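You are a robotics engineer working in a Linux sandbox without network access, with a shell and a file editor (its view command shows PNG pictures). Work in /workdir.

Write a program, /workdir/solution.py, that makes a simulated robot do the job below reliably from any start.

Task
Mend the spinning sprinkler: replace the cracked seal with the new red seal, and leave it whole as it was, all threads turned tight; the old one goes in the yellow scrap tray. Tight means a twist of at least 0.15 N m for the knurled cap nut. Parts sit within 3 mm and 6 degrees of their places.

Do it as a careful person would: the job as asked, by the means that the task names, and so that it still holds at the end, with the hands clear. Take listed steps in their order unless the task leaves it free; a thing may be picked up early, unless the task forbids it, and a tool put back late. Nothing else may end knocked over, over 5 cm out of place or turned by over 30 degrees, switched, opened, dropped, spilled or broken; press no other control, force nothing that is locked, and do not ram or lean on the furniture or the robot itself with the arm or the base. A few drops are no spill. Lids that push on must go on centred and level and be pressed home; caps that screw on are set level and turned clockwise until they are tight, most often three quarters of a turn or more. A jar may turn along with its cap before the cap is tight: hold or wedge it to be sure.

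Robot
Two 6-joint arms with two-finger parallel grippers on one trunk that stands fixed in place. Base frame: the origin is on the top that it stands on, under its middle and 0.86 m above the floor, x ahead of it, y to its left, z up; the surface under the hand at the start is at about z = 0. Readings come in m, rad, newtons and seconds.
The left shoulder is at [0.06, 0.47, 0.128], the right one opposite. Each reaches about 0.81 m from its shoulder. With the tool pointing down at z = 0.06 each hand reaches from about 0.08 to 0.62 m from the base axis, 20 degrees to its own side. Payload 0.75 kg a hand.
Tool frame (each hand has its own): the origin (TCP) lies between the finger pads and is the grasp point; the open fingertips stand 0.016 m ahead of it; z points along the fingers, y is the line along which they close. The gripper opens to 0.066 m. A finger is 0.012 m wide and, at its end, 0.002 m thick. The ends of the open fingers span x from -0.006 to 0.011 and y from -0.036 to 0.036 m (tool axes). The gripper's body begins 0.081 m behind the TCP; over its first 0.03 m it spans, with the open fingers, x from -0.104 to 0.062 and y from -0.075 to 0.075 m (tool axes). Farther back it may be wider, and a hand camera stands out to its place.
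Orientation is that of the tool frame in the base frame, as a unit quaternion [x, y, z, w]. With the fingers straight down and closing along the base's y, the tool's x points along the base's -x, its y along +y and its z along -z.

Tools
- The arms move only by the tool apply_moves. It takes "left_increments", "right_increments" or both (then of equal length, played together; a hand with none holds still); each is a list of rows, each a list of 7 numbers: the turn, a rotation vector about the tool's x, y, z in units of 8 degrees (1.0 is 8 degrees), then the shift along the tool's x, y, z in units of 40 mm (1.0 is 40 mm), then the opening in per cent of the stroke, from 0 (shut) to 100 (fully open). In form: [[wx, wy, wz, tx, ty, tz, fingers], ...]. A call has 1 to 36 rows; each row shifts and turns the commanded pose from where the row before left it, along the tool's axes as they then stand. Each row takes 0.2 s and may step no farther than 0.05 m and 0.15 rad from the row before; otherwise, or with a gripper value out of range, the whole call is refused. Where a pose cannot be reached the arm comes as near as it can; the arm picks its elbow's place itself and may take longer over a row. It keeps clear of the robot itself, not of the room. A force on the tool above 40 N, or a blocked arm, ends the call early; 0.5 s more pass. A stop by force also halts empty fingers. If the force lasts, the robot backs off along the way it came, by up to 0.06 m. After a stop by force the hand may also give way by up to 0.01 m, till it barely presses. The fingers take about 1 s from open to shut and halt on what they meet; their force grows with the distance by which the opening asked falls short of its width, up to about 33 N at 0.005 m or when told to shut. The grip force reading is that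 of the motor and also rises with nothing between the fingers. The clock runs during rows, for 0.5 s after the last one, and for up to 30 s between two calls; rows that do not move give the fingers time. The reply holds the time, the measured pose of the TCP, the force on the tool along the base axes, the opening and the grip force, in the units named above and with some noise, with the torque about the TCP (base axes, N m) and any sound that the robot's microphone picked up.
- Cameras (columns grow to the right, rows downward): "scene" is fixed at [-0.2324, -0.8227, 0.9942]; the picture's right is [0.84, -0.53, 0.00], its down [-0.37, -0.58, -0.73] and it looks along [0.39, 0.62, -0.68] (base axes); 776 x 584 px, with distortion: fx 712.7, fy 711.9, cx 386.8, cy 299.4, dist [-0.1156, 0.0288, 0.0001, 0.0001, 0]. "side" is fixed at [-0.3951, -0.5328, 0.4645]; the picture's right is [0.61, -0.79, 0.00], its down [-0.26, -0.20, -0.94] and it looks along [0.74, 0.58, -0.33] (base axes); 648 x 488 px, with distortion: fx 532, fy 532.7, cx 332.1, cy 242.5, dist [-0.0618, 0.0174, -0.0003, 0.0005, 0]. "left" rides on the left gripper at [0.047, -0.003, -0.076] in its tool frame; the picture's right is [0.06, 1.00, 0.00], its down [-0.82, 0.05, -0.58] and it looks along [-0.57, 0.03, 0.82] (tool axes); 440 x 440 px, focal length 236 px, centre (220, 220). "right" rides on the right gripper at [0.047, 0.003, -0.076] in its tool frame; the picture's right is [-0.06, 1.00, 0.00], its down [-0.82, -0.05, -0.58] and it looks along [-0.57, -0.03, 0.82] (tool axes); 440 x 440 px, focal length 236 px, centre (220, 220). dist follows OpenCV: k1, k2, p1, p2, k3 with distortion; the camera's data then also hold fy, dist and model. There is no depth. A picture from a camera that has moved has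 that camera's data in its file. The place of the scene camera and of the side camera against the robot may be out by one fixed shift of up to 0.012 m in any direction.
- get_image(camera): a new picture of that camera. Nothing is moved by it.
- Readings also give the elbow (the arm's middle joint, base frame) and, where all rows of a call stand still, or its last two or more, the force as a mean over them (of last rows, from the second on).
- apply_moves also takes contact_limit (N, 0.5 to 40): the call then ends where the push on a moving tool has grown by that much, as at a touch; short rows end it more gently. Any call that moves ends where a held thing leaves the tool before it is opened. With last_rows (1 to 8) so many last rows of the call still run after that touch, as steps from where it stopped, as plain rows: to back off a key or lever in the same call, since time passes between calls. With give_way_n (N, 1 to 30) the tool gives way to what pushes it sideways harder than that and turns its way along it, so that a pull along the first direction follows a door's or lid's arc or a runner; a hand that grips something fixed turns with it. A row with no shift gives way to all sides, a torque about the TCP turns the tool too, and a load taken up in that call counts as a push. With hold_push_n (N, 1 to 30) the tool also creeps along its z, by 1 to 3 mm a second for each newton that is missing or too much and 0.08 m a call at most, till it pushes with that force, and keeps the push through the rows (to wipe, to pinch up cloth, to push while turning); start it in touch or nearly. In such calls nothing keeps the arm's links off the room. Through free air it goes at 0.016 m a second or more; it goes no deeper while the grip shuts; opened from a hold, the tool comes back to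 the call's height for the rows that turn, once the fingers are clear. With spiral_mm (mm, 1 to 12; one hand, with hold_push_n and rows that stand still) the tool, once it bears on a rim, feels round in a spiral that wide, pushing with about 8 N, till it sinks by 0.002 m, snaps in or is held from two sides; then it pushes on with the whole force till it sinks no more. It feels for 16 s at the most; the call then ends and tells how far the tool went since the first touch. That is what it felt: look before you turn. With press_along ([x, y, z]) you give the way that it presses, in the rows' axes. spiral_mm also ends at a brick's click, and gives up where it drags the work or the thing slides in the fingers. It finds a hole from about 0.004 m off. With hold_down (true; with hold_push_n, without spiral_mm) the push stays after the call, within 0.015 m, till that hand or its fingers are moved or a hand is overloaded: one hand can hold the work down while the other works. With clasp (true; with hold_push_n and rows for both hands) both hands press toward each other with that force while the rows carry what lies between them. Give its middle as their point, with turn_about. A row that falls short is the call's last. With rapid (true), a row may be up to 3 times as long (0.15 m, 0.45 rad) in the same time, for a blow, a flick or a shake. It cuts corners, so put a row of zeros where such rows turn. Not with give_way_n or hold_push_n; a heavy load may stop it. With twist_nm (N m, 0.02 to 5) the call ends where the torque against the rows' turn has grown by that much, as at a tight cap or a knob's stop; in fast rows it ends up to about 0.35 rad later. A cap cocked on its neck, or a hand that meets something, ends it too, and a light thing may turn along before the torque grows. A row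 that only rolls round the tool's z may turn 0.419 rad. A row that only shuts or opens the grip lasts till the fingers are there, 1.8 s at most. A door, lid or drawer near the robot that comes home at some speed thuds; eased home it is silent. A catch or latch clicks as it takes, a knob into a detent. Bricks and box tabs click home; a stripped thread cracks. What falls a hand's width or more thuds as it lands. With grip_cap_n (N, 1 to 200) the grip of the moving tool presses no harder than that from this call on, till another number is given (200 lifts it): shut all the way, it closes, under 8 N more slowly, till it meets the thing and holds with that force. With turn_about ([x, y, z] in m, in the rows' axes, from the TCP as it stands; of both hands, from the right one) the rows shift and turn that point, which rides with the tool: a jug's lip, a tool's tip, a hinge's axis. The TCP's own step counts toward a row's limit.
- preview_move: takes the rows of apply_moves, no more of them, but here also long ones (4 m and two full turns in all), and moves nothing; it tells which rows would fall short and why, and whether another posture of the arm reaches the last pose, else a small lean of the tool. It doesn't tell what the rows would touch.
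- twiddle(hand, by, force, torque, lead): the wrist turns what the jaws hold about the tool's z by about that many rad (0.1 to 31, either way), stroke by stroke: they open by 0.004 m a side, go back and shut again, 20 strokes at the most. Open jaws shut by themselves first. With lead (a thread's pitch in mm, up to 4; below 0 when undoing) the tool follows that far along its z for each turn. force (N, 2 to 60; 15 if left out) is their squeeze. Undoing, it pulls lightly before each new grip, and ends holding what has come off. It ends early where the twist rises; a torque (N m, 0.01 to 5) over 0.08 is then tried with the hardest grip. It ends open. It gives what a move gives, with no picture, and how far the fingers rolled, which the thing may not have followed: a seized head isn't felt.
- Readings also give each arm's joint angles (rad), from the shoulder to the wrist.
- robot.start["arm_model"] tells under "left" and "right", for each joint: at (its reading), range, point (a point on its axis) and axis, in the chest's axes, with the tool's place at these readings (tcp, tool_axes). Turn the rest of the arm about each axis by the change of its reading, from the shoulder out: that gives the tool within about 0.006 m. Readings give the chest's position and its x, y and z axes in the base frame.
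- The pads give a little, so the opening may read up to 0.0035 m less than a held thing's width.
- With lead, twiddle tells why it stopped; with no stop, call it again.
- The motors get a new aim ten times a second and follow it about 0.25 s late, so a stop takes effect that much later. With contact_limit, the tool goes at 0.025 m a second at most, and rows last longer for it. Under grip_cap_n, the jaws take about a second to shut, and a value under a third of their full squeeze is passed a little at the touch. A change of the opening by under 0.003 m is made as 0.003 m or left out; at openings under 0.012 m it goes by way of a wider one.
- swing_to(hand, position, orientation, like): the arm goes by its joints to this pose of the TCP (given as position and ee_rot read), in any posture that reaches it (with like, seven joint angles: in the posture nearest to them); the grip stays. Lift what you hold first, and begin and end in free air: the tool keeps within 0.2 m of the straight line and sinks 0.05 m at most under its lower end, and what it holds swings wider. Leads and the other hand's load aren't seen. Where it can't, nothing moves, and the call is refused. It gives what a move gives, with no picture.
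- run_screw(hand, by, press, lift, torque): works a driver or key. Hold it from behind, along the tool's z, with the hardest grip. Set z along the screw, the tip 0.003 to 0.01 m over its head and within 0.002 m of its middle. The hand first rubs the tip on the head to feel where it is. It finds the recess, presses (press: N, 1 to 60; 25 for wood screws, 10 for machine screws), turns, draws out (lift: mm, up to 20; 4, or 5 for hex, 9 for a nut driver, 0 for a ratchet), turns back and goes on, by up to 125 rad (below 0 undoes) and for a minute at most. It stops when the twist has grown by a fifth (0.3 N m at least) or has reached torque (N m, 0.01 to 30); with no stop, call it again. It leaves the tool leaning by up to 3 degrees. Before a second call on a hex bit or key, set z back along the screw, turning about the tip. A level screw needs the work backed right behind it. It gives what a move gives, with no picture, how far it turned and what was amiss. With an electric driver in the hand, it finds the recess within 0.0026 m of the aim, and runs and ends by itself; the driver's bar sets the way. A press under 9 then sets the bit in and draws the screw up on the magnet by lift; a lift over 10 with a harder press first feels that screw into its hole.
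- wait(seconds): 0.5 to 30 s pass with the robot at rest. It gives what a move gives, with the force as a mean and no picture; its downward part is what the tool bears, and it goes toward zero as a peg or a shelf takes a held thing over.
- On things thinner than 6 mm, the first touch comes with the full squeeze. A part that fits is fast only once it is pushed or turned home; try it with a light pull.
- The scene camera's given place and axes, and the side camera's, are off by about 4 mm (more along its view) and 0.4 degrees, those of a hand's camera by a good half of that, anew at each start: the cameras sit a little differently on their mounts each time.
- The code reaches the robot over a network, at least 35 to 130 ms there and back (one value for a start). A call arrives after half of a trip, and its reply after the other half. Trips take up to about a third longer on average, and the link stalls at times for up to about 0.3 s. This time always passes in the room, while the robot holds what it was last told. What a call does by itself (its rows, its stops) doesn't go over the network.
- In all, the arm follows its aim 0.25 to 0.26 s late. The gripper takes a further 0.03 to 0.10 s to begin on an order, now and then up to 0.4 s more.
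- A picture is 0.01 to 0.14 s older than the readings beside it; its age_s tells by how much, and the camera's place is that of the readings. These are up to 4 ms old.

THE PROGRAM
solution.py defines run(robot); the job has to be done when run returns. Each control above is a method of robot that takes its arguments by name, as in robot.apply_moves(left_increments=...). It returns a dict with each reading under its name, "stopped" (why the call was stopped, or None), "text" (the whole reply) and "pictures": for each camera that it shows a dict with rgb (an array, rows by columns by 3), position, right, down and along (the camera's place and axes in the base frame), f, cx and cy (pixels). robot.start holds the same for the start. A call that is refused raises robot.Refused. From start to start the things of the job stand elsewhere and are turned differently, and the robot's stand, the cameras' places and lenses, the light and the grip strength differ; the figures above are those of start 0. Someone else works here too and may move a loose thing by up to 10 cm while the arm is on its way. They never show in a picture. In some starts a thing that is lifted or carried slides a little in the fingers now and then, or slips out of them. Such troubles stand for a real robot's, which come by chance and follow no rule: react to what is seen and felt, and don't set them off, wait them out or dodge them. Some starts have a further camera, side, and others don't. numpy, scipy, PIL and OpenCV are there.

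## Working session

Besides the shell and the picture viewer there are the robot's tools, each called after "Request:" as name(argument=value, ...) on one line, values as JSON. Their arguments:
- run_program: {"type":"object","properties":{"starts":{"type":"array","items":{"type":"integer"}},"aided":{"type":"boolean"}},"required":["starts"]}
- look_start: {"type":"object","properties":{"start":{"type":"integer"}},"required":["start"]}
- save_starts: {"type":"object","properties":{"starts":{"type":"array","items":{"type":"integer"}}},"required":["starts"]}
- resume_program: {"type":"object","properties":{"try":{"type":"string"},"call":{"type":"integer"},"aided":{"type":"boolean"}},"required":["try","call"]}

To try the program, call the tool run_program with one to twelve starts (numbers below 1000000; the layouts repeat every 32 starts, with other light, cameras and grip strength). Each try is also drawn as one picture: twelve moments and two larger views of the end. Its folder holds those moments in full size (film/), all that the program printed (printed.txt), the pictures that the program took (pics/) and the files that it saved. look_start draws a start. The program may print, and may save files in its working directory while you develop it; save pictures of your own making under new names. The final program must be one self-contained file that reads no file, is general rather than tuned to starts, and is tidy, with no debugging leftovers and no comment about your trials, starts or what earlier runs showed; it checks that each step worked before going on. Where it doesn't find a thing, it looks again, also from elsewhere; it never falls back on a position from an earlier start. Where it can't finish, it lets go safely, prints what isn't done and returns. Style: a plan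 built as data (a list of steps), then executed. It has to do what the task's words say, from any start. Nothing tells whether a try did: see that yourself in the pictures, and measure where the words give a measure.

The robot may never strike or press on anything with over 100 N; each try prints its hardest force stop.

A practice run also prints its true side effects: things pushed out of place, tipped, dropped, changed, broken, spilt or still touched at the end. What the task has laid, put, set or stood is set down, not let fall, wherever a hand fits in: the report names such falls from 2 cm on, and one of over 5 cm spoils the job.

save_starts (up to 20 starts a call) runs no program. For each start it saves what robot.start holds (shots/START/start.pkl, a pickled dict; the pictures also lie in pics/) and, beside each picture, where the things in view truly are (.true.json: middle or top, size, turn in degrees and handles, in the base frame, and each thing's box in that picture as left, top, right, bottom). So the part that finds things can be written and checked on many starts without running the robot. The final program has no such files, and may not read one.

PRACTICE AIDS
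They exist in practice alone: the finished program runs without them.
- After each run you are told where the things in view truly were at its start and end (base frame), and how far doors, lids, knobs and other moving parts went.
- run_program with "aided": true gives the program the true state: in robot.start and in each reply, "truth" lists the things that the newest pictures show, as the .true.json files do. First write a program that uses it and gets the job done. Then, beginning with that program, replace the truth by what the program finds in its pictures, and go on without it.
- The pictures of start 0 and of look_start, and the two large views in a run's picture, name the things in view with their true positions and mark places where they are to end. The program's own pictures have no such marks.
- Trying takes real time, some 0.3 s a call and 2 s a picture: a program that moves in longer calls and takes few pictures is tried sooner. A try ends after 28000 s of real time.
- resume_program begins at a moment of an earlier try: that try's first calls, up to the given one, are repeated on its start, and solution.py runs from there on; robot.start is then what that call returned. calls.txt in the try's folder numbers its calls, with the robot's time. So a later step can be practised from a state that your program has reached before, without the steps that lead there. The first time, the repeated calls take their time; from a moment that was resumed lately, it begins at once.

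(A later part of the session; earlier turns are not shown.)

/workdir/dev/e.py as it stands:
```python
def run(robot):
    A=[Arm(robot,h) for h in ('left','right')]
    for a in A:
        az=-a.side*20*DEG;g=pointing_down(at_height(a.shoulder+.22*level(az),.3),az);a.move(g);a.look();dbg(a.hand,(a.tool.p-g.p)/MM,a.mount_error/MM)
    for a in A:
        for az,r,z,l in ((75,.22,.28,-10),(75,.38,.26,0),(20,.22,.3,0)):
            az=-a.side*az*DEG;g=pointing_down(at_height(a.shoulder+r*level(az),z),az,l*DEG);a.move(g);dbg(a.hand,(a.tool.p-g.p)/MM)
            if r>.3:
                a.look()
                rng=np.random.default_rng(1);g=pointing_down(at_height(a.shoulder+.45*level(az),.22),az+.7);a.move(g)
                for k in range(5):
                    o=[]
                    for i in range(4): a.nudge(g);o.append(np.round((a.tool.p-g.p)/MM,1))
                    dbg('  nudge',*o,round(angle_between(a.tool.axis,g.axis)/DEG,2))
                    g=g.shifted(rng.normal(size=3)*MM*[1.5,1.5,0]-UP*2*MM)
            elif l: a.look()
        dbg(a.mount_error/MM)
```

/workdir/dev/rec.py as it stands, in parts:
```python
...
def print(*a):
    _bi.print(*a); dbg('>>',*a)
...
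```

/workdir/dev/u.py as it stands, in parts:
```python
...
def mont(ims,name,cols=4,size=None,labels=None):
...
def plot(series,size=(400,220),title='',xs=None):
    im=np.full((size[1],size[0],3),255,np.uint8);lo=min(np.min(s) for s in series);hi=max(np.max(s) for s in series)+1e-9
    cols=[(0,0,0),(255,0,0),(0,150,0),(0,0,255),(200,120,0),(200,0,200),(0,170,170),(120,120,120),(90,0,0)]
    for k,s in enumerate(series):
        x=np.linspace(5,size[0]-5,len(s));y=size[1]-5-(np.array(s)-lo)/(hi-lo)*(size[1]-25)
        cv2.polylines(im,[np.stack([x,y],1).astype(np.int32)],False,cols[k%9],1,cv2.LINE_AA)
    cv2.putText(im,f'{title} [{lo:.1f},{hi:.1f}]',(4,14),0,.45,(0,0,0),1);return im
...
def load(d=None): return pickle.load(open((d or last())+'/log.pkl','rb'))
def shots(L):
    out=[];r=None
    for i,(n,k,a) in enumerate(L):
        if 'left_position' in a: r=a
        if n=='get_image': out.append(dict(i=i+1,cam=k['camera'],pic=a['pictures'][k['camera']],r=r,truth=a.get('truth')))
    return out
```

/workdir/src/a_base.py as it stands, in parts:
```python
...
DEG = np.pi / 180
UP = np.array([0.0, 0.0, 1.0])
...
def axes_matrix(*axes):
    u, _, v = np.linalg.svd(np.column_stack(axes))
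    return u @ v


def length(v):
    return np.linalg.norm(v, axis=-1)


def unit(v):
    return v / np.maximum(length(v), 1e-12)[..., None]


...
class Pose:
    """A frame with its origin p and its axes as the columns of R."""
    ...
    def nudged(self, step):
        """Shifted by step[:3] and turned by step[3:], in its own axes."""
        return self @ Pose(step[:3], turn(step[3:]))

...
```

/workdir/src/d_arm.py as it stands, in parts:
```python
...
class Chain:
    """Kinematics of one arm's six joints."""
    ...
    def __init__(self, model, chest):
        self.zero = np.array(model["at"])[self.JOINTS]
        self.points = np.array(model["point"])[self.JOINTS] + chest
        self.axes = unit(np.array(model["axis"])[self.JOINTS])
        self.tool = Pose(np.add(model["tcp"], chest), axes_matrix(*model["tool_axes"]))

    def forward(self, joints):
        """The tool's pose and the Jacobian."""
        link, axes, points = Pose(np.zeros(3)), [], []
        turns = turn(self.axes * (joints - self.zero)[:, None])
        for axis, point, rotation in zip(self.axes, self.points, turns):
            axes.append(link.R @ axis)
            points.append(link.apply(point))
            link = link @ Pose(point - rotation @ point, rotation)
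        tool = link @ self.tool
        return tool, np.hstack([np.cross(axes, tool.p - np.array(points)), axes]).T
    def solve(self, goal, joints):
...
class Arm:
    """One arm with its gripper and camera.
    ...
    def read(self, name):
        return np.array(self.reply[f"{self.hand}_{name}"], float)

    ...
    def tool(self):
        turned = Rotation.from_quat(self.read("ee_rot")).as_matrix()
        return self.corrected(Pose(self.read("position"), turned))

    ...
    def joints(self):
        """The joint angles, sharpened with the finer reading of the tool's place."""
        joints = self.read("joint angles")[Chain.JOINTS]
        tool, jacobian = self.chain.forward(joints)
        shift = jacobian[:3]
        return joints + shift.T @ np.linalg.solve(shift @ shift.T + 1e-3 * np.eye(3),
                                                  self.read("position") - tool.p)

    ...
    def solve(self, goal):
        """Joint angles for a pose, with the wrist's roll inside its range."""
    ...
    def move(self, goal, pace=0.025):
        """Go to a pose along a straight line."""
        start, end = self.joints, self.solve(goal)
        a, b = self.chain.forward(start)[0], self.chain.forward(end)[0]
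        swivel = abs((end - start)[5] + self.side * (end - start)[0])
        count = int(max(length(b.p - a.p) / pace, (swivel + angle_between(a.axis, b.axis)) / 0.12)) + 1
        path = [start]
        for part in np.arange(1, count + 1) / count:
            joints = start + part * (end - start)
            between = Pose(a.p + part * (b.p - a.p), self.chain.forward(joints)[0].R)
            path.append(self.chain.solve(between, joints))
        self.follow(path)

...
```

```bash
cd /workdir && python3 - <<'E'
s=open('src/d_arm.py').read()
s=s.replace('''        self.zero = np.array(model["at"])[self.JOINTS]
        self.points = np.array(model["point"])[self.JOINTS] + chest
        self.axes = unit(np.array(model["axis"])[self.JOINTS])
        self.tool = Pose(np.add(model["tcp"], chest), axes_matrix(*model["tool_axes"]))
''','''        self.tool = Pose(np.add(model["tcp"], chest), axes_matrix(*model["tool_axes"]))
        self.points = np.array(model["point"])[self.JOINTS] + chest
        axes = unit(np.array(model["axis"])[self.JOINTS])
        self.signs = np.sign([axes[0] @ UP, 1, 1, 1, 1, axes[5] @ self.tool.axis])
        self.axes = axes * self.signs[:, None]
        self.zero = self.angles(model["at"])

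    def angles(self, readings):
        """Readings as angles, with waist and roll counted the same way on both arms."""
        return np.array(readings)[self.JOINTS] * self.signs
''').replace('self.read("joint angles")[Chain.JOINTS]','self.chain.angles(self.read("joint angles"))').replace("(end - start)[5] + self.side * (end - start)[0]","(end - start)[5] - (end - start)[0]")
open('src/d_arm.py','w').write(s)
E
cat src/a_base.py src/b_vision.py src/d_arm.py dev/e.py dev/rec.py > solution.py
cat > dev/fake.py <<'E'
"""kinematic stand-in, only to catch typos"""
import pickle,sys,os
os.makedirs('/tmp/fk',exist_ok=True);os.chdir('/tmp/fk');open('dbg.txt','w')
exec(open('/workdir/solution.py').read())
class R:
    class Refused(Exception): pass
    def __init__(s,n):
        s.start=pickle.load(open(f'/workdir/shots/{n}/start.pkl','rb'));s.r=dict(s.start,text='',stopped=None);s.r.pop('pictures')
        s.ch={h:Chain(s.start['arm_model'][h],s.start['chest position']) for h in ('left','right')}
    def get_image(s,camera): return dict(pictures={camera:s.start['pictures'][camera]},text='')
    def apply_moves(s,**k):
        s.r=dict(s.r)
        for h,c in s.ch.items():
            q=c.angles(s.r[h+'_joint angles']);P=c.forward(q)[0]
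            for r in k.get(h+'_increments',[]):
                r=np.array(r);assert length(r[3:6])*.04<.05 and length(r[:3])*8*DEG<.15,r
                P=P.nudged(np.r_[r[3:6]*.04,r[:3]*8*DEG]);q=c.solve(P,q)
            s.r[h+'_joint angles']=np.insert(q*c.signs,2,0);s.r[h+'_position']=P.p;s.r[h+'_ee_rot']=Rotation.from_matrix(P.R).as_quat()
        return s.r
run(R(int(sys.argv[1])))
E
python3 dev/fake.py 0; grep -v nudge /tmp/fk/dbg.txt
```

```text
[2] left [-4.92  0.62  6.32] [ 0.61 -0.03 -2.4 ]
[4] right [-4.94 -0.64  4.22] [0.23 1.13 0.85]
[5] left [ 1.55 -2.71  1.73]
[7] left [ 0.65 -3.61 -0.05]
[30] left [-3.96  1.19 11.15]
[30] [ 0.61 -0.03 -2.4 ]
[31] right [2.18 2.46 1.71]
[33] right [0.65 3.59 0.08]
[56] right [-4.26 -0.43 11.19]
[56] [0.23 1.13 0.85]
```

Request:
run_program(starts=[2,8,13,19,21,24,30,31], aided=true)

```text
start 2: the program ran to its end; ended at 69 s after 56 calls; force stops 0; side effects: none; picture: runs/011_start2/film.png
truly, at the start (base frame, m): sprinkler foot middle [0.144, -0.047, 0.073], turned -84.0 degrees; red seal middle [0.208, 0.166, 0.011], turned -78.0 degrees; sprinkler rotor middle [0.13, -0.047, 0.125], turned -84.0 degrees; knurled cap nut middle [0.138, -0.047, 0.149], turned -84.0 degrees; cracked seal middle [0.138, -0.047, 0.077], turned -84.0 degrees; yellow scrap tray top [0.258, -0.253, 0.004], turned -93.0 degrees; sprinkler leaflet middle [0.441, -0.157, 0.133], turned -92.0 degrees; yellow scrap tray middle [0.258, -0.253, 0.014], turned -93.0 degrees
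truly, at the end (base frame, m): sprinkler foot middle [0.144, -0.047, 0.073], turned -84.0 degrees; red seal middle [0.208, 0.166, 0.011], turned -78.0 degrees; sprinkler rotor middle [0.13, -0.047, 0.125], turned -84.0 degrees; knurled cap nut middle [0.138, -0.047, 0.149], turned -84.0 degrees; cracked seal middle [0.138, -0.047, 0.077], turned -84.0 degrees; yellow scrap tray top [0.258, -0.253, 0.004], turned -93.0 degrees; yellow scrap tray middle [0.258, -0.253, 0.014], turned -93.0 degrees; sprinkler leaflet middle [0.441, -0.157, 0.133], turned -92.0 degrees; spares dish middle [0.208, 0.166, 0.004], turned -78.0 degrees

start 8: the program ran to its end; ended at 72 s after 56 calls; force stops 0; side effects: none; picture: runs/011_start8/film.png
truly, at the start (base frame, m): sprinkler foot middle [0.341, -0.043, 0.073], turned -88.0 degrees; red seal middle [0.04, 0.128, 0.011], turned -115.0 degrees; sprinkler rotor middle [0.327, -0.042, 0.125], turned -88.0 degrees; knurled cap nut middle [0.336, -0.043, 0.149], turned -88.0 degrees; cracked seal middle [0.336, -0.043, 0.077], turned -88.0 degrees; yellow scrap tray top [0.307, -0.236, 0.004], turned -76.0 degrees; yellow scrap tray middle [0.307, -0.236, 0.014], turned -76.0 degrees; sprinkler leaflet middle [0.591, -0.221, 0.133], turned -101.0 degrees; spares dish middle [0.04, 0.128, 0.004], turned -115.0 degrees
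truly, at the end (base frame, m): sprinkler foot middle [0.341, -0.043, 0.073], turned -88.0 degrees; red seal middle [0.04, 0.128, 0.011], turned -115.0 degrees; sprinkler rotor middle [0.327, -0.042, 0.125], turned -88.0 degrees; knurled cap nut middle [0.336, -0.043, 0.149], turned -88.0 degrees; cracked seal middle [0.336, -0.043, 0.077], turned -88.0 degrees; yellow scrap tray top [0.307, -0.236, 0.004], turned -76.0 degrees; yellow scrap tray middle [0.307, -0.236, 0.014], turned -76.0 degrees; sprinkler leaflet middle [0.591, -0.221, 0.133], turned -101.0 degrees

start 13: the program ran to its end; ended at 72 s after 56 calls; force stops 0; side effects: none; picture: runs/011_start13/film.png
truly, at the start (base frame, m): sprinkler foot middle [0.312, -0.123, 0.073], turned -94.0 degrees; red seal middle [0.146, -0.05, 0.011], turned -83.0 degrees; sprinkler rotor middle [0.299, -0.12, 0.125], turned -94.0 degrees; knurled cap nut middle [0.307, -0.122, 0.149], turned -94.0 degrees; cracked seal middle [0.307, -0.122, 0.077], turned -94.0 degrees; yellow scrap tray top [0.309, -0.284, 0.004], turned -75.0 degrees; yellow scrap tray middle [0.309, -0.284, 0.014], turned -75.0 degrees; sprinkler leaflet middle [0.561, -0.255, 0.133], turned -82.0 degrees
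truly, at the end (base frame, m): sprinkler foot middle [0.312, -0.123, 0.073], turned -94.0 degrees; red seal middle [0.146, -0.05, 0.011], turned -83.0 degrees; sprinkler rotor middle [0.299, -0.12, 0.125], turned -94.0 degrees; knurled cap nut middle [0.307, -0.122, 0.149], turned -94.0 degrees; cracked seal middle [0.307, -0.122, 0.077], turned -94.0 degrees; yellow scrap tray top [0.309, -0.284, 0.004], turned -75.0 degrees; yellow scrap tray middle [0.309, -0.284, 0.014], turned -75.0 degrees; sprinkler leaflet middle [0.561, -0.255, 0.133], turned -82.0 degrees

start 19: the program ran to its end; ended at 73 s after 56 calls; force stops 0; side effects: none; picture: runs/011_start19/film.png
truly, at the start (base frame, m): sprinkler foot middle [0.33, -0.047, 0.073], turned -65.0 degrees; red seal middle [0.056, 0.13, 0.011], turned -86.0 degrees; sprinkler rotor middle [0.317, -0.052, 0.125], turned -65.0 degrees; knurled cap nut middle [0.325, -0.05, 0.149], turned -65.0 degrees; cracked seal middle [0.325, -0.05, 0.077], turned -65.0 degrees; yellow scrap tray top [0.074, -0.121, 0.004], turned -95.0 degrees; yellow scrap tray middle [0.074, -0.121, 0.014], turned -95.0 degrees; spares dish middle [0.056, 0.13, 0.004], turned -86.0 degrees; sprinkler leaflet middle [0.596, -0.165, 0.133], turned -79.0 degrees
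truly, at the end (base frame, m): sprinkler foot middle [0.33, -0.047, 0.073], turned -65.0 degrees; red seal middle [0.056, 0.13, 0.011], turned -86.0 degrees; sprinkler rotor middle [0.317, -0.052, 0.125], turned -65.0 degrees; knurled cap nut middle [0.325, -0.05, 0.149], turned -65.0 degrees; cracked seal middle [0.325, -0.05, 0.077], turned -65.0 degrees; yellow scrap tray top [0.074, -0.121, 0.004], turned -95.0 degrees; yellow scrap tray middle [0.074, -0.121, 0.014], turned -95.0 degrees

start 21: the program ran to its end; ended at 76 s after 56 calls; force stops 0; side effects: none; picture: runs/011_start21/film.png
truly, at the start (base frame, m): sprinkler foot middle [0.164, 0.037, 0.073], turned 73.0 degrees; red seal middle [0.101, -0.146, 0.011], turned 84.0 degrees; sprinkler rotor middle [0.176, 0.032, 0.125], turned 73.0 degrees; knurled cap nut middle [0.169, 0.036, 0.149], turned 73.0 degrees; cracked seal middle [0.169, 0.036, 0.077], turned 73.0 degrees; spares dish middle [0.101, -0.146, 0.004], turned 84.0 degrees; yellow scrap tray middle [0.002, 0.215, 0.014], turned 99.0 degrees
truly, at the end (base frame, m): sprinkler foot middle [0.164, 0.037, 0.073], turned 73.0 degrees; red seal middle [0.101, -0.146, 0.011], turned 84.0 degrees; sprinkler rotor middle [0.176, 0.032, 0.125], turned 73.0 degrees; knurled cap nut middle [0.169, 0.036, 0.149], turned 73.0 degrees; cracked seal middle [0.169, 0.036, 0.077], turned 73.0 degrees; spares dish middle [0.101, -0.146, 0.004], turned 84.0 degrees; yellow scrap tray middle [0.002, 0.215, 0.014], turned 99.0 degrees

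start 24: the program ran to its end; ended at 71 s after 56 calls; force stops 0; side effects: none; picture: runs/011_start24/film.png
truly, at the start (base frame, m): sprinkler foot middle [0.188, 0.1, 0.073], turned 89.0 degrees; red seal middle [0.107, -0.105, 0.011], turned 110.0 degrees; sprinkler rotor middle [0.202, 0.099, 0.125], turned 89.0 degrees; knurled cap nut middle [0.194, 0.1, 0.149], turned 89.0 degrees; cracked seal middle [0.194, 0.1, 0.077], turned 89.0 degrees; yellow scrap tray top [0.058, 0.282, 0.004], turned 73.0 degrees; yellow scrap tray middle [0.058, 0.282, 0.014], turned 73.0 degrees
truly, at the end (base frame, m): sprinkler foot middle [0.188, 0.1, 0.073], turned 89.0 degrees; red seal middle [0.107, -0.105, 0.011], turned 110.0 degrees; sprinkler rotor middle [0.202, 0.099, 0.125], turned 89.0 degrees; knurled cap nut middle [0.194, 0.1, 0.149], turned 89.0 degrees; cracked seal middle [0.194, 0.1, 0.077], turned 89.0 degrees; yellow scrap tray top [0.058, 0.282, 0.004], turned 73.0 degrees; yellow scrap tray middle [0.058, 0.282, 0.014], turned 73.0 degrees; spares dish middle [0.107, -0.105, 0.004], turned 110.0 degrees

start 30: the program ran to its end; ended at 70 s after 56 calls; force stops 0; side effects: none; picture: runs/011_start30/film.png
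truly, at the start (base frame, m): sprinkler foot middle [0.353, 0.012, 0.073], turned -90.0 degrees; red seal middle [0.208, 0.163, 0.011], turned -79.0 degrees; sprinkler rotor middle [0.34, 0.013, 0.125], turned -90.0 degrees; knurled cap nut middle [0.348, 0.012, 0.149], turned -90.0 degrees; cracked seal middle [0.348, 0.012, 0.077], turned -90.0 degrees; yellow scrap tray top [0.112, -0.122, 0.004], turned -113.0 degrees; spares dish middle [0.208, 0.163, 0.004], turned -79.0 degrees; sprinkler leaflet middle [0.593, -0.263, 0.133], turned -95.0 degrees; yellow scrap tray middle [0.112, -0.122, 0.014], turned -113.0 degrees
truly, at the end (base frame, m): sprinkler foot middle [0.353, 0.012, 0.073], turned -90.0 degrees; red seal middle [0.208, 0.163, 0.011], turned -79.0 degrees; sprinkler rotor middle [0.34, 0.013, 0.125], turned -90.0 degrees; knurled cap nut middle [0.348, 0.012, 0.149], turned -90.0 degrees; cracked seal middle [0.348, 0.012, 0.077], turned -90.0 degrees; yellow scrap tray top [0.112, -0.122, 0.004], turned -113.0 degrees; spares dish middle [0.208, 0.163, 0.004], turned -79.0 degrees; sprinkler leaflet middle [0.593, -0.263, 0.133], turned -95.0 degrees; yellow scrap tray middle [0.112, -0.122, 0.014], turned -113.0 degrees

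start 31: the program ran to its end; ended at 69 s after 56 calls; force stops 0; side effects: none; picture: runs/011_start31/film.png
truly, at the start (base frame, m): sprinkler foot middle [0.304, 0.117, 0.073], turned -75.0 degrees; red seal middle [0.037, 0.126, 0.011], turned -73.0 degrees; sprinkler rotor middle [0.29, 0.115, 0.125], turned -75.0 degrees; knurled cap nut middle [0.299, 0.116, 0.149], turned -75.0 degrees; cracked seal middle [0.299, 0.116, 0.077], turned -75.0 degrees; yellow scrap tray top [0.152, -0.067, 0.004], turned -59.0 degrees; sprinkler leaflet middle [0.547, -0.353, 0.133], turned -98.0 degrees
truly, at the end (base frame, m): sprinkler foot middle [0.304, 0.117, 0.073], turned -75.0 degrees; red seal middle [0.037, 0.126, 0.011], turned -73.0 degrees; sprinkler rotor middle [0.29, 0.115, 0.125], turned -75.0 degrees; knurled cap nut middle [0.299, 0.116, 0.149], turned -75.0 degrees; cracked seal middle [0.299, 0.116, 0.077], turned -75.0 degrees; yellow scrap tray top [0.152, -0.067, 0.004], turned -59.0 degrees; sprinkler leaflet middle [0.547, -0.353, 0.133], turned -98.0 degrees
```

```bash
cd /workdir && cat runs/011_start2/dbg.txt; cat runs/011_start{8,21,30}/dbg.txt | grep -E "nudge|TEXT" | cut -c12-; cat > /tmp/a.py <<'E'
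import sys;sys.path.insert(0,'dev')
from u import *
o=[]
for s in (2,8,19,21,31): o+=[x['pic']['rgb'] for x in shots(load(f'runs/011_start{s}'))]
mont(o,'v.png',6,(300,300))
E
python3 /tmp/a.py
```

```text
[2] left [-0.93  1.34  2.2 ] [ 0.12  0.97 -3.57]
[4] right [-2.03 -0.34  2.4 ] [-0.91  2.15  0.43]
[5] left [ 0.96 -0.5  -1.5 ]
[7] left [-2.25 -0.15 -3.1 ]
[13]   nudge [ 0.6 -1.9 -0.7] [ 0.9 -0.9 -0.7] [ 0.3 -0.1  0. ] [0.3 0.4 0.1] 0.0
[17]   nudge [-0.7  0.3  0.4] [ 0.2  0.1 -0.1] [ 0.2  0.2 -0.1] [ 0.4 -0.3 -0.4] 0.16
[21]   nudge [ 1.6  0.4 -0.3] [-0.5  0.1 -0.5] [-0.6  0.2 -0.9] [-0.5  0.3 -0.6] 0.16
[25]   nudge [ 0.6 -0.1  2.2] [0.1 0.7 0.3] [-0.1  0.8  0.4] [ 0.1 -0.1 -2.1] 0.41
[29]   nudge [-0.5  0.4  0.8] [-0.4 -0.   0.7] [-0.2 -0.6 -0.2] [-0.1 -0.6 -0.2] 0.23
[30] left [-2.33  2.74  4.9 ]
[30] [ 0.17  0.91 -2.8 ]
[31] right [ 1.16 -0.7  -0.7 ]
[33] right [-1.05  0.05 -3.8 ]
[39]   nudge [ 0.   1.6 -1.4] [ 0.6  0.2 -0.9] [ 0.2 -1.3 -0.4] [-0.2 -1.3 -0.2] 0.11
[43]   nudge [-0.2 -0.1  0.8] [-0.1  0.2  0.2] [-0.1  0.3  0.3] [0.1 0.7 0.3] 0.23
[47]   nudge [ 0.8 -0.4 -1.2] [-0.9  0.6 -1. ] [-1.   0.8 -0.8] [-0.4  0.  -1.1] 0.16
[51]   nudge [ 0.1 -0.4  0.8] [ 0.1 -0.5  0.9] [-0.4 -0.2  1. ] [-0.1  0.6 -1.7] 0.57
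[55]   nudge [-1.3 -0.3 -2.3] [ 0.5 -0.8  0.3] [ 0.6 -0.8  0.4] [-0.7  0.  -0.6] 0.26
[56] right [-3.73 -0.44  7.1 ]
[56] [-1.02  2.26  0.71]
e [ 0.1 -1.8  0.3] [-0.1 -1.4 -0.2] [ 0.1 -0.4 -0.1] [0.3 1.4 0.2] 0.32
e [ 0.3 -0.6  0.9] [ 0.3 -0.1  0.4] [ 0.1  0.5 -0.7] [ 0.1 -0.3  3.2] 0.73
e [0.3 1.2 0.4] [ 0.2 -0.  -1.6] [-0.3  0.5 -1.3] [-0.5  0.3  1.4] 0.11
e [-0.   0.1  1.3] [-0.4  0.9  1.3] [-0.4  0.4 -0.7] [-0.3  0.8  1.5] 0.26
e [-0.3 -0.5 -0.4] [-0.2 -0.3 -0.7] [ 0.1 -0.1 -1. ] [0.5 0.8 0.6] 0.41
e [-0.2  2.3 -2.8] [-0.6 -0.2 -2.1] [0.3 1.  0.9] [ 0.3 -0.3 -0.4] 0.16
e [-0.8 -0.6  1.9] [0.1 0.8 2.7] [0.  0.4 0.4] [0.  0.1 0.2] 0.26
e [ 0.7 -1.   1. ] [-0.  -0.5  0. ] [ 0.5  0.5 -1.8] [-0.5  0.4 -3.2] 0.36
e [-0.1  0.1 -1.7] [-0.8  0.2 -1.7] [ 0.1  0.5 -1. ] [ 0.2  0.4 -1. ] 0.11
e [-0.8 -0.5 -1. ] [-0.8 -0.1 -0.8] [-0.4  0.  -0.7] [-0.2  0.2 -0.6] 0.23
e [-0.1 -2.7 -2.5] [-0.8  0.5  0.2] [-0.6  0.8  0.1] [ 0.2 -0.2  1.2] 0.0
e [-0.2  0.3 -0.2] [-0.2  0.2  0.7] [ 0.3 -0.1  0.1] [0.3 0.  0.4] 0.32
e [ 1.3 -0.4 -0.2] [ 0.6 -0.  -0.3] [-0.6  0.2  0.7] [-0.6  0.3 -2.3] 0.34
e [-0.  -0.5  0.4] [-0.   1.   0.6] [-0.5  0.7  1.8] [-0.7  0.8  0.5] 0.26
e [-0.3  0.1 -0.8] [0.4 0.4 0.6] [ 0.9 -0.7  0.3] [ 0.8 -0.6  0.3] 0.26
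e [-0.6  1.6 -1.2] [ 0.4  1.  -0.6] [ 0.  -0.2 -0.8] [ 0.  -0.3 -0.6] 0.11
e [-0.6  0.4  1.5] [-0.2  0.6  1.8] [-0.3 -0.5  0.4] [ 0.1 -0.4  0.2] 0.11
e [-0.4 -0.6 -1. ] [-0.6 -0.1 -0.6] [0.4 1.1 1.2] [ 0.3  0.6 -2.3] 0.11
e [ 0.3 -0.2 -0.4] [ 0.2 -0.2 -0.3] [-1.   0.2  0.6] [-0.6  0.1  0.8] 0.49
e [ 0.  -0.2  2.4] [ 0.4 -1.3  0.1] [-0.3 -0.2 -0.3] [-0.2 -0.3 -1.3] 0.26
e [-0.9 -1.1 -1. ] [ 0.1  0.3 -0.4] [-0.2  0.8 -0.2] [-0.1  0.8  0. ] 0.26
e [ 0.5 -1.6  0. ] [ 0.4 -1.1  0. ] [-0.2  1.6 -1.1] [-0.2  0.1  0.8] 0.47
e [0.6 0.7 0.9] [-0.6  0.7  0.2] [-0.6  0.3 -2.1] [ 0.5 -0.  -0.5] 0.41
e [-0.2  0.3  1.3] [-0.4  0.6  1. ] [-0.8  1.   0.8] [-0.3  1.1 -3.8] 0.26
e [-0.8  0.8  0.1] [0.2 0.8 0.2] [ 0.6 -0.1  1.2] [ 0.  -0.1  0.2] 0.49
e [0.1 1.4 0. ] [-0.9  1.1  0.3] [-0.6  0.  -0.9] [-0.3  0.2 -0.8] 0.26
e [ 1.1 -0.9  0.5] [0.3 0.2 0.2] [0.3 0.2 0.1] [0.4 0.2 1.8] 0.26
e [-0.6 -0.7 -2.5] [-0.5  0.  -0.7] [-0.1 -0.1 -0.5] [-0.2 -0.2 -0.3] 0.26
e [ 0.2 -0.5  0.8] [-0.2  0.3  0. ] [-0.3  0.3 -0.2] [-0.3  0.3 -0.4] 0.26
e [0.1 0.1 1.2] [ 0.1  0.  -0.5] [ 0.   0.  -0.7] [ 0.4  0.2 -0.4] 0.36
```

View /workdir/v.png

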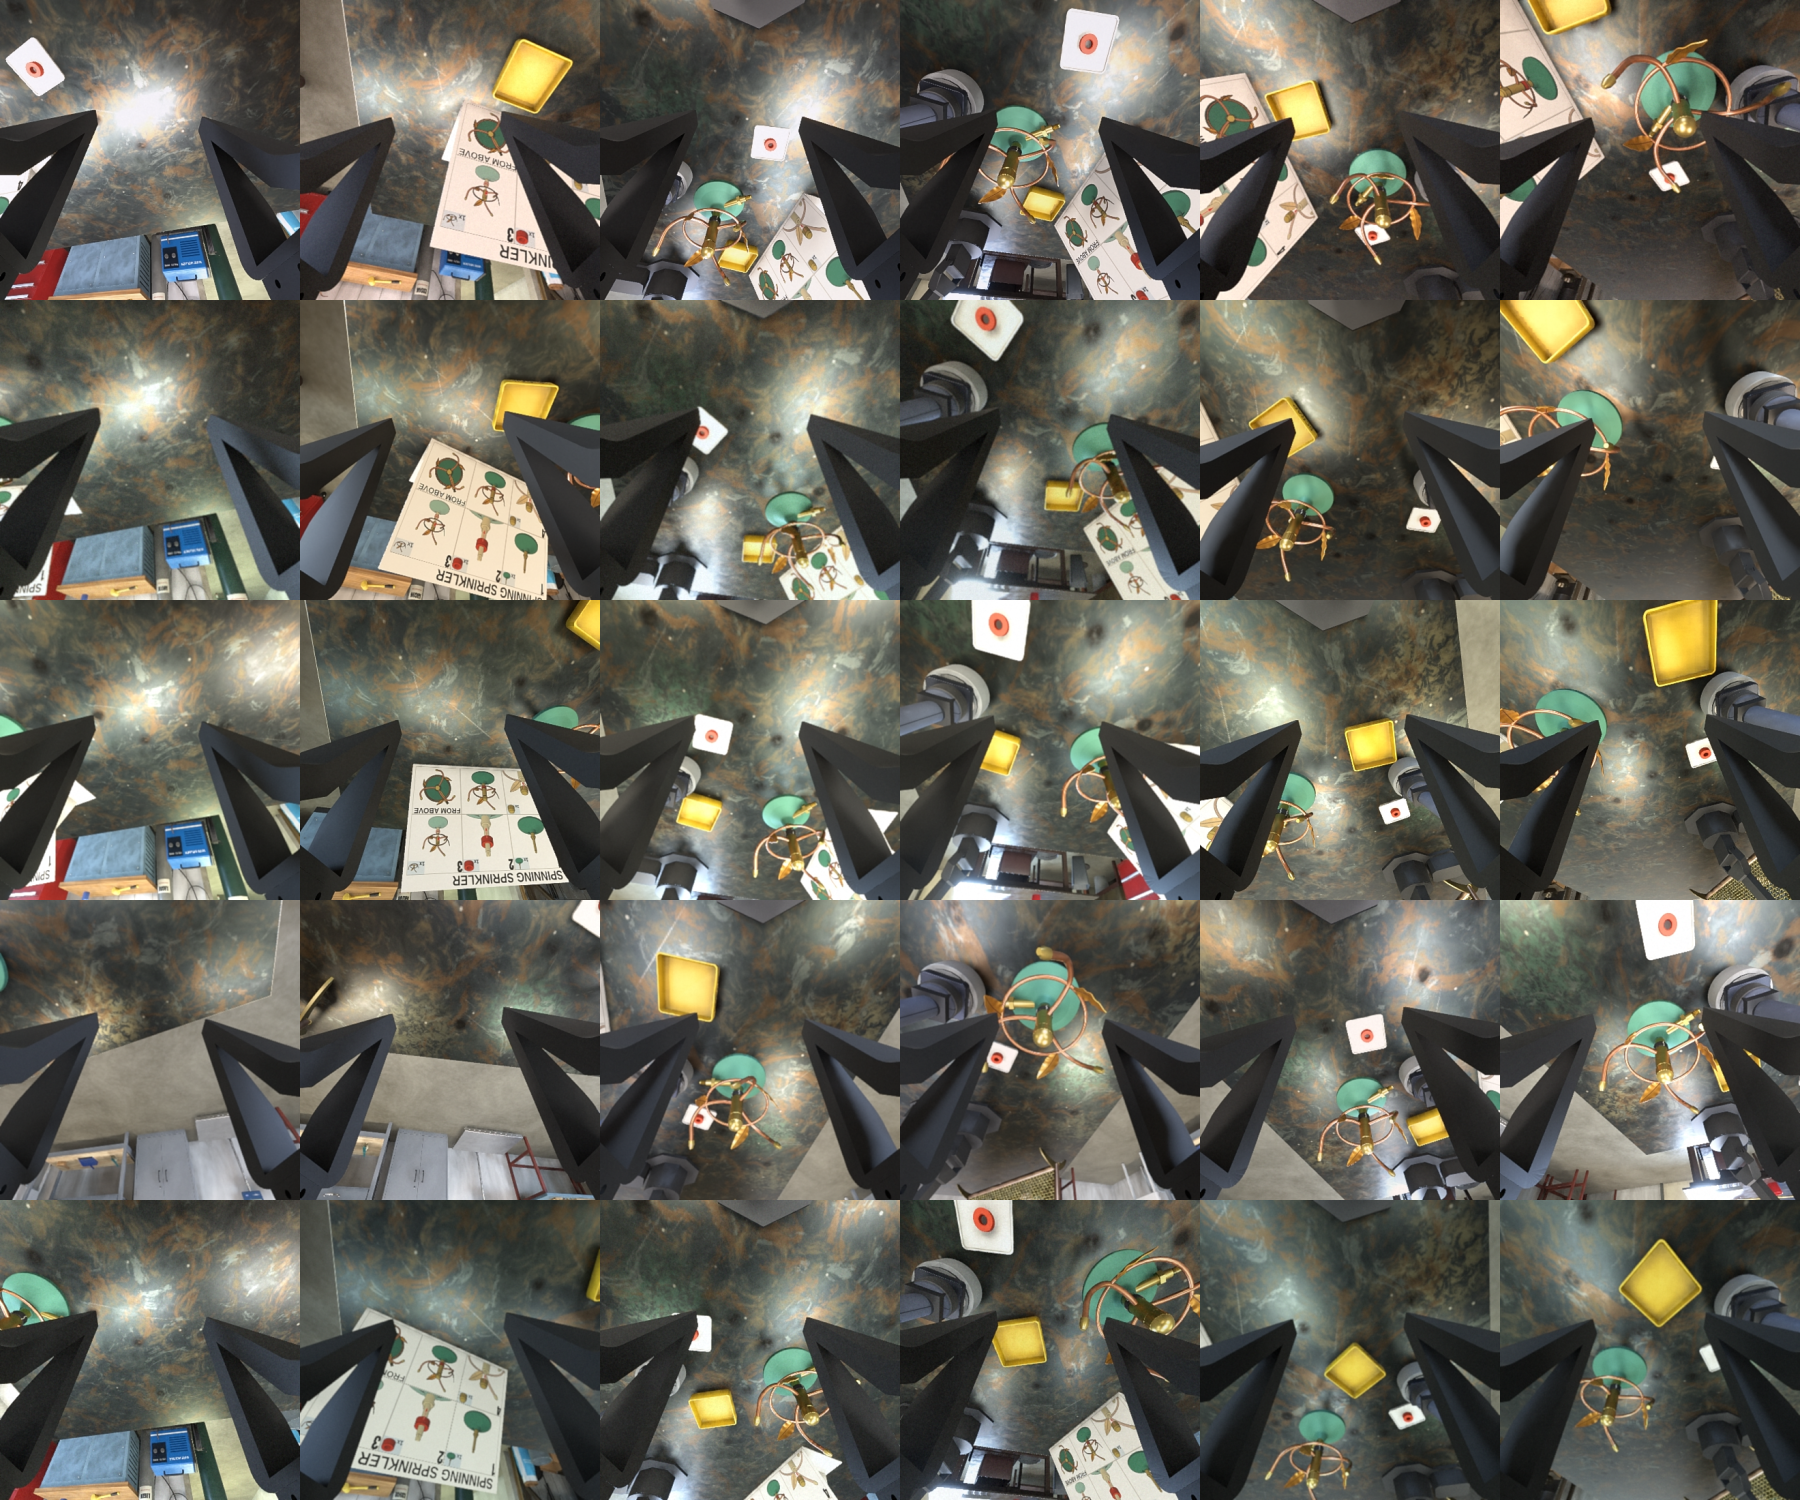

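```bash
cd /workdir && cat > /tmp/f.py <<'E'
import sys;sys.path.insert(0,'dev')
from u import *
exec(''.join(open(f'src/{n}.py').read() for n in ('a_base','b_vision','d_arm')))
np.set_printoptions(suppress=True,linewidth=170,precision=1)
ims=[]
for s,h in ((8,'left'),(21,'right')):
    S=pickle.load(open(f'shots/{s}/start.pkl','rb'));a=Arm(type('R',(),dict(start=S)),h);c=a.joints;P=a.chain.forward(c)[0];C=[];Q=[];Qr=[]
    for n,k,r in load(f'runs/011_start{s}'):
        if h+'_increments' in k:
            for w in k[h+'_increments']:
                w=np.array(w);P=P.nudged(np.r_[w[3:6]*.04,w[:3]*8*DEG]);c=a.chain.solve(P,c)
            a.reply=r;C.append(c);Q.append(a.joints);Qr.append(a.chain.angles(a.read('joint angles')))
    C=np.array(C[3:-1])*1e3;Q=np.array(Q[3:-1])*1e3;Qr=np.array(Qr[3:-1])*1e3
    print(Qr[:,[0,2,4]].T); print((Q-Qr)[:,[0,2]].T)
    print([abs(np.exp(2j*np.pi*Qr[:,j]/1.53398).mean()).round(2) for j in range(6)])
    for j in range(5): ims.append(plot([C[:,j],Q[:,j]],title=f'{s} j{j}',size=(380,260)))
mont(ims,'v.png',5)
E
python3 /tmp/f.py
```

```text
[[-1311. -1311. -1311. -1309. -1306. -1306. -1306. -1306. -1309. -1311. -1311. -1311. -1311. -1311. -1311. -1311. -1312. -1311. -1311. -1311. -1309.]
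 [ 1164.  1154.  1157.  1166.  1166.  1171.  1176.  1180.  1180.  1196.  1203.  1203.  1194.  1208.  1211.  1218.  1211.  1213.  1213.  1215.  1210.]
 [ 1651.  1660.  1658.  1655.  1662.  1651.  1649.  1649.  1642.  1642.  1632.  1634.  1639.  1630.  1630.  1621.  1628.  1623.  1623.  1625.  1634.]]
[[ 0.9  0.3  0.8  0.  -0.2  0.4  0.6  0.6  0.5  0.2 -0.1 -0.1 -0.5  0.  -0.3 -0.2 -0.8 -0.7 -0.4  0.3 -0.3]
 [ 0.2 -0.3 -0.  -1.1 -0.8  0.3 -0.1 -0.4 -1.1  0.1 -0.9 -0.7  0.8 -0.4 -0.1  0.3  0.3  0.1  0.7 -0.9 -1.2]]
[np.float64(0.65), np.float64(0.26), np.float64(0.21), np.float64(0.67), np.float64(0.19), np.float64(0.29)]
[[1312. 1309. 1309. 1309. 1309. 1309. 1309. 1309. 1309. 1314. 1314. 1314. 1314. 1316. 1316. 1316. 1316. 1314. 1316. 1316. 1316.]
 [1168. 1157. 1157. 1162. 1162. 1169. 1169. 1162. 1161. 1171. 1162. 1154. 1166. 1168. 1169. 1176. 1175. 1171. 1176. 1176. 1178.]
 [1653. 1658. 1660. 1660. 1660. 1644. 1642. 1656. 1656. 1646. 1655. 1656. 1646. 1644. 1644. 1635. 1635. 1642. 1641. 1637. 1637.]]
[[-0.   0.6  0.4  0.6  0.5 -0.3 -0.5 -0.8 -0.8  0.8 -0.1  0.2  0.1 -0.1  0.1  0.6  0.2 -0.2 -0.5  0.1 -0.8]
 [-1.2  0.4  0.1  0.4  0.4 -0.1 -0.2  0.2  0.6  0.2 -0.4 -0.5  0.2  0.5 -0.2 -0.3  0.1 -0.7  0.1  0.3 -0.6]]
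[np.float64(0.14), np.float64(0.12), np.float64(0.24), np.float64(0.26), np.float64(0.15), np.float64(0.56)]
```

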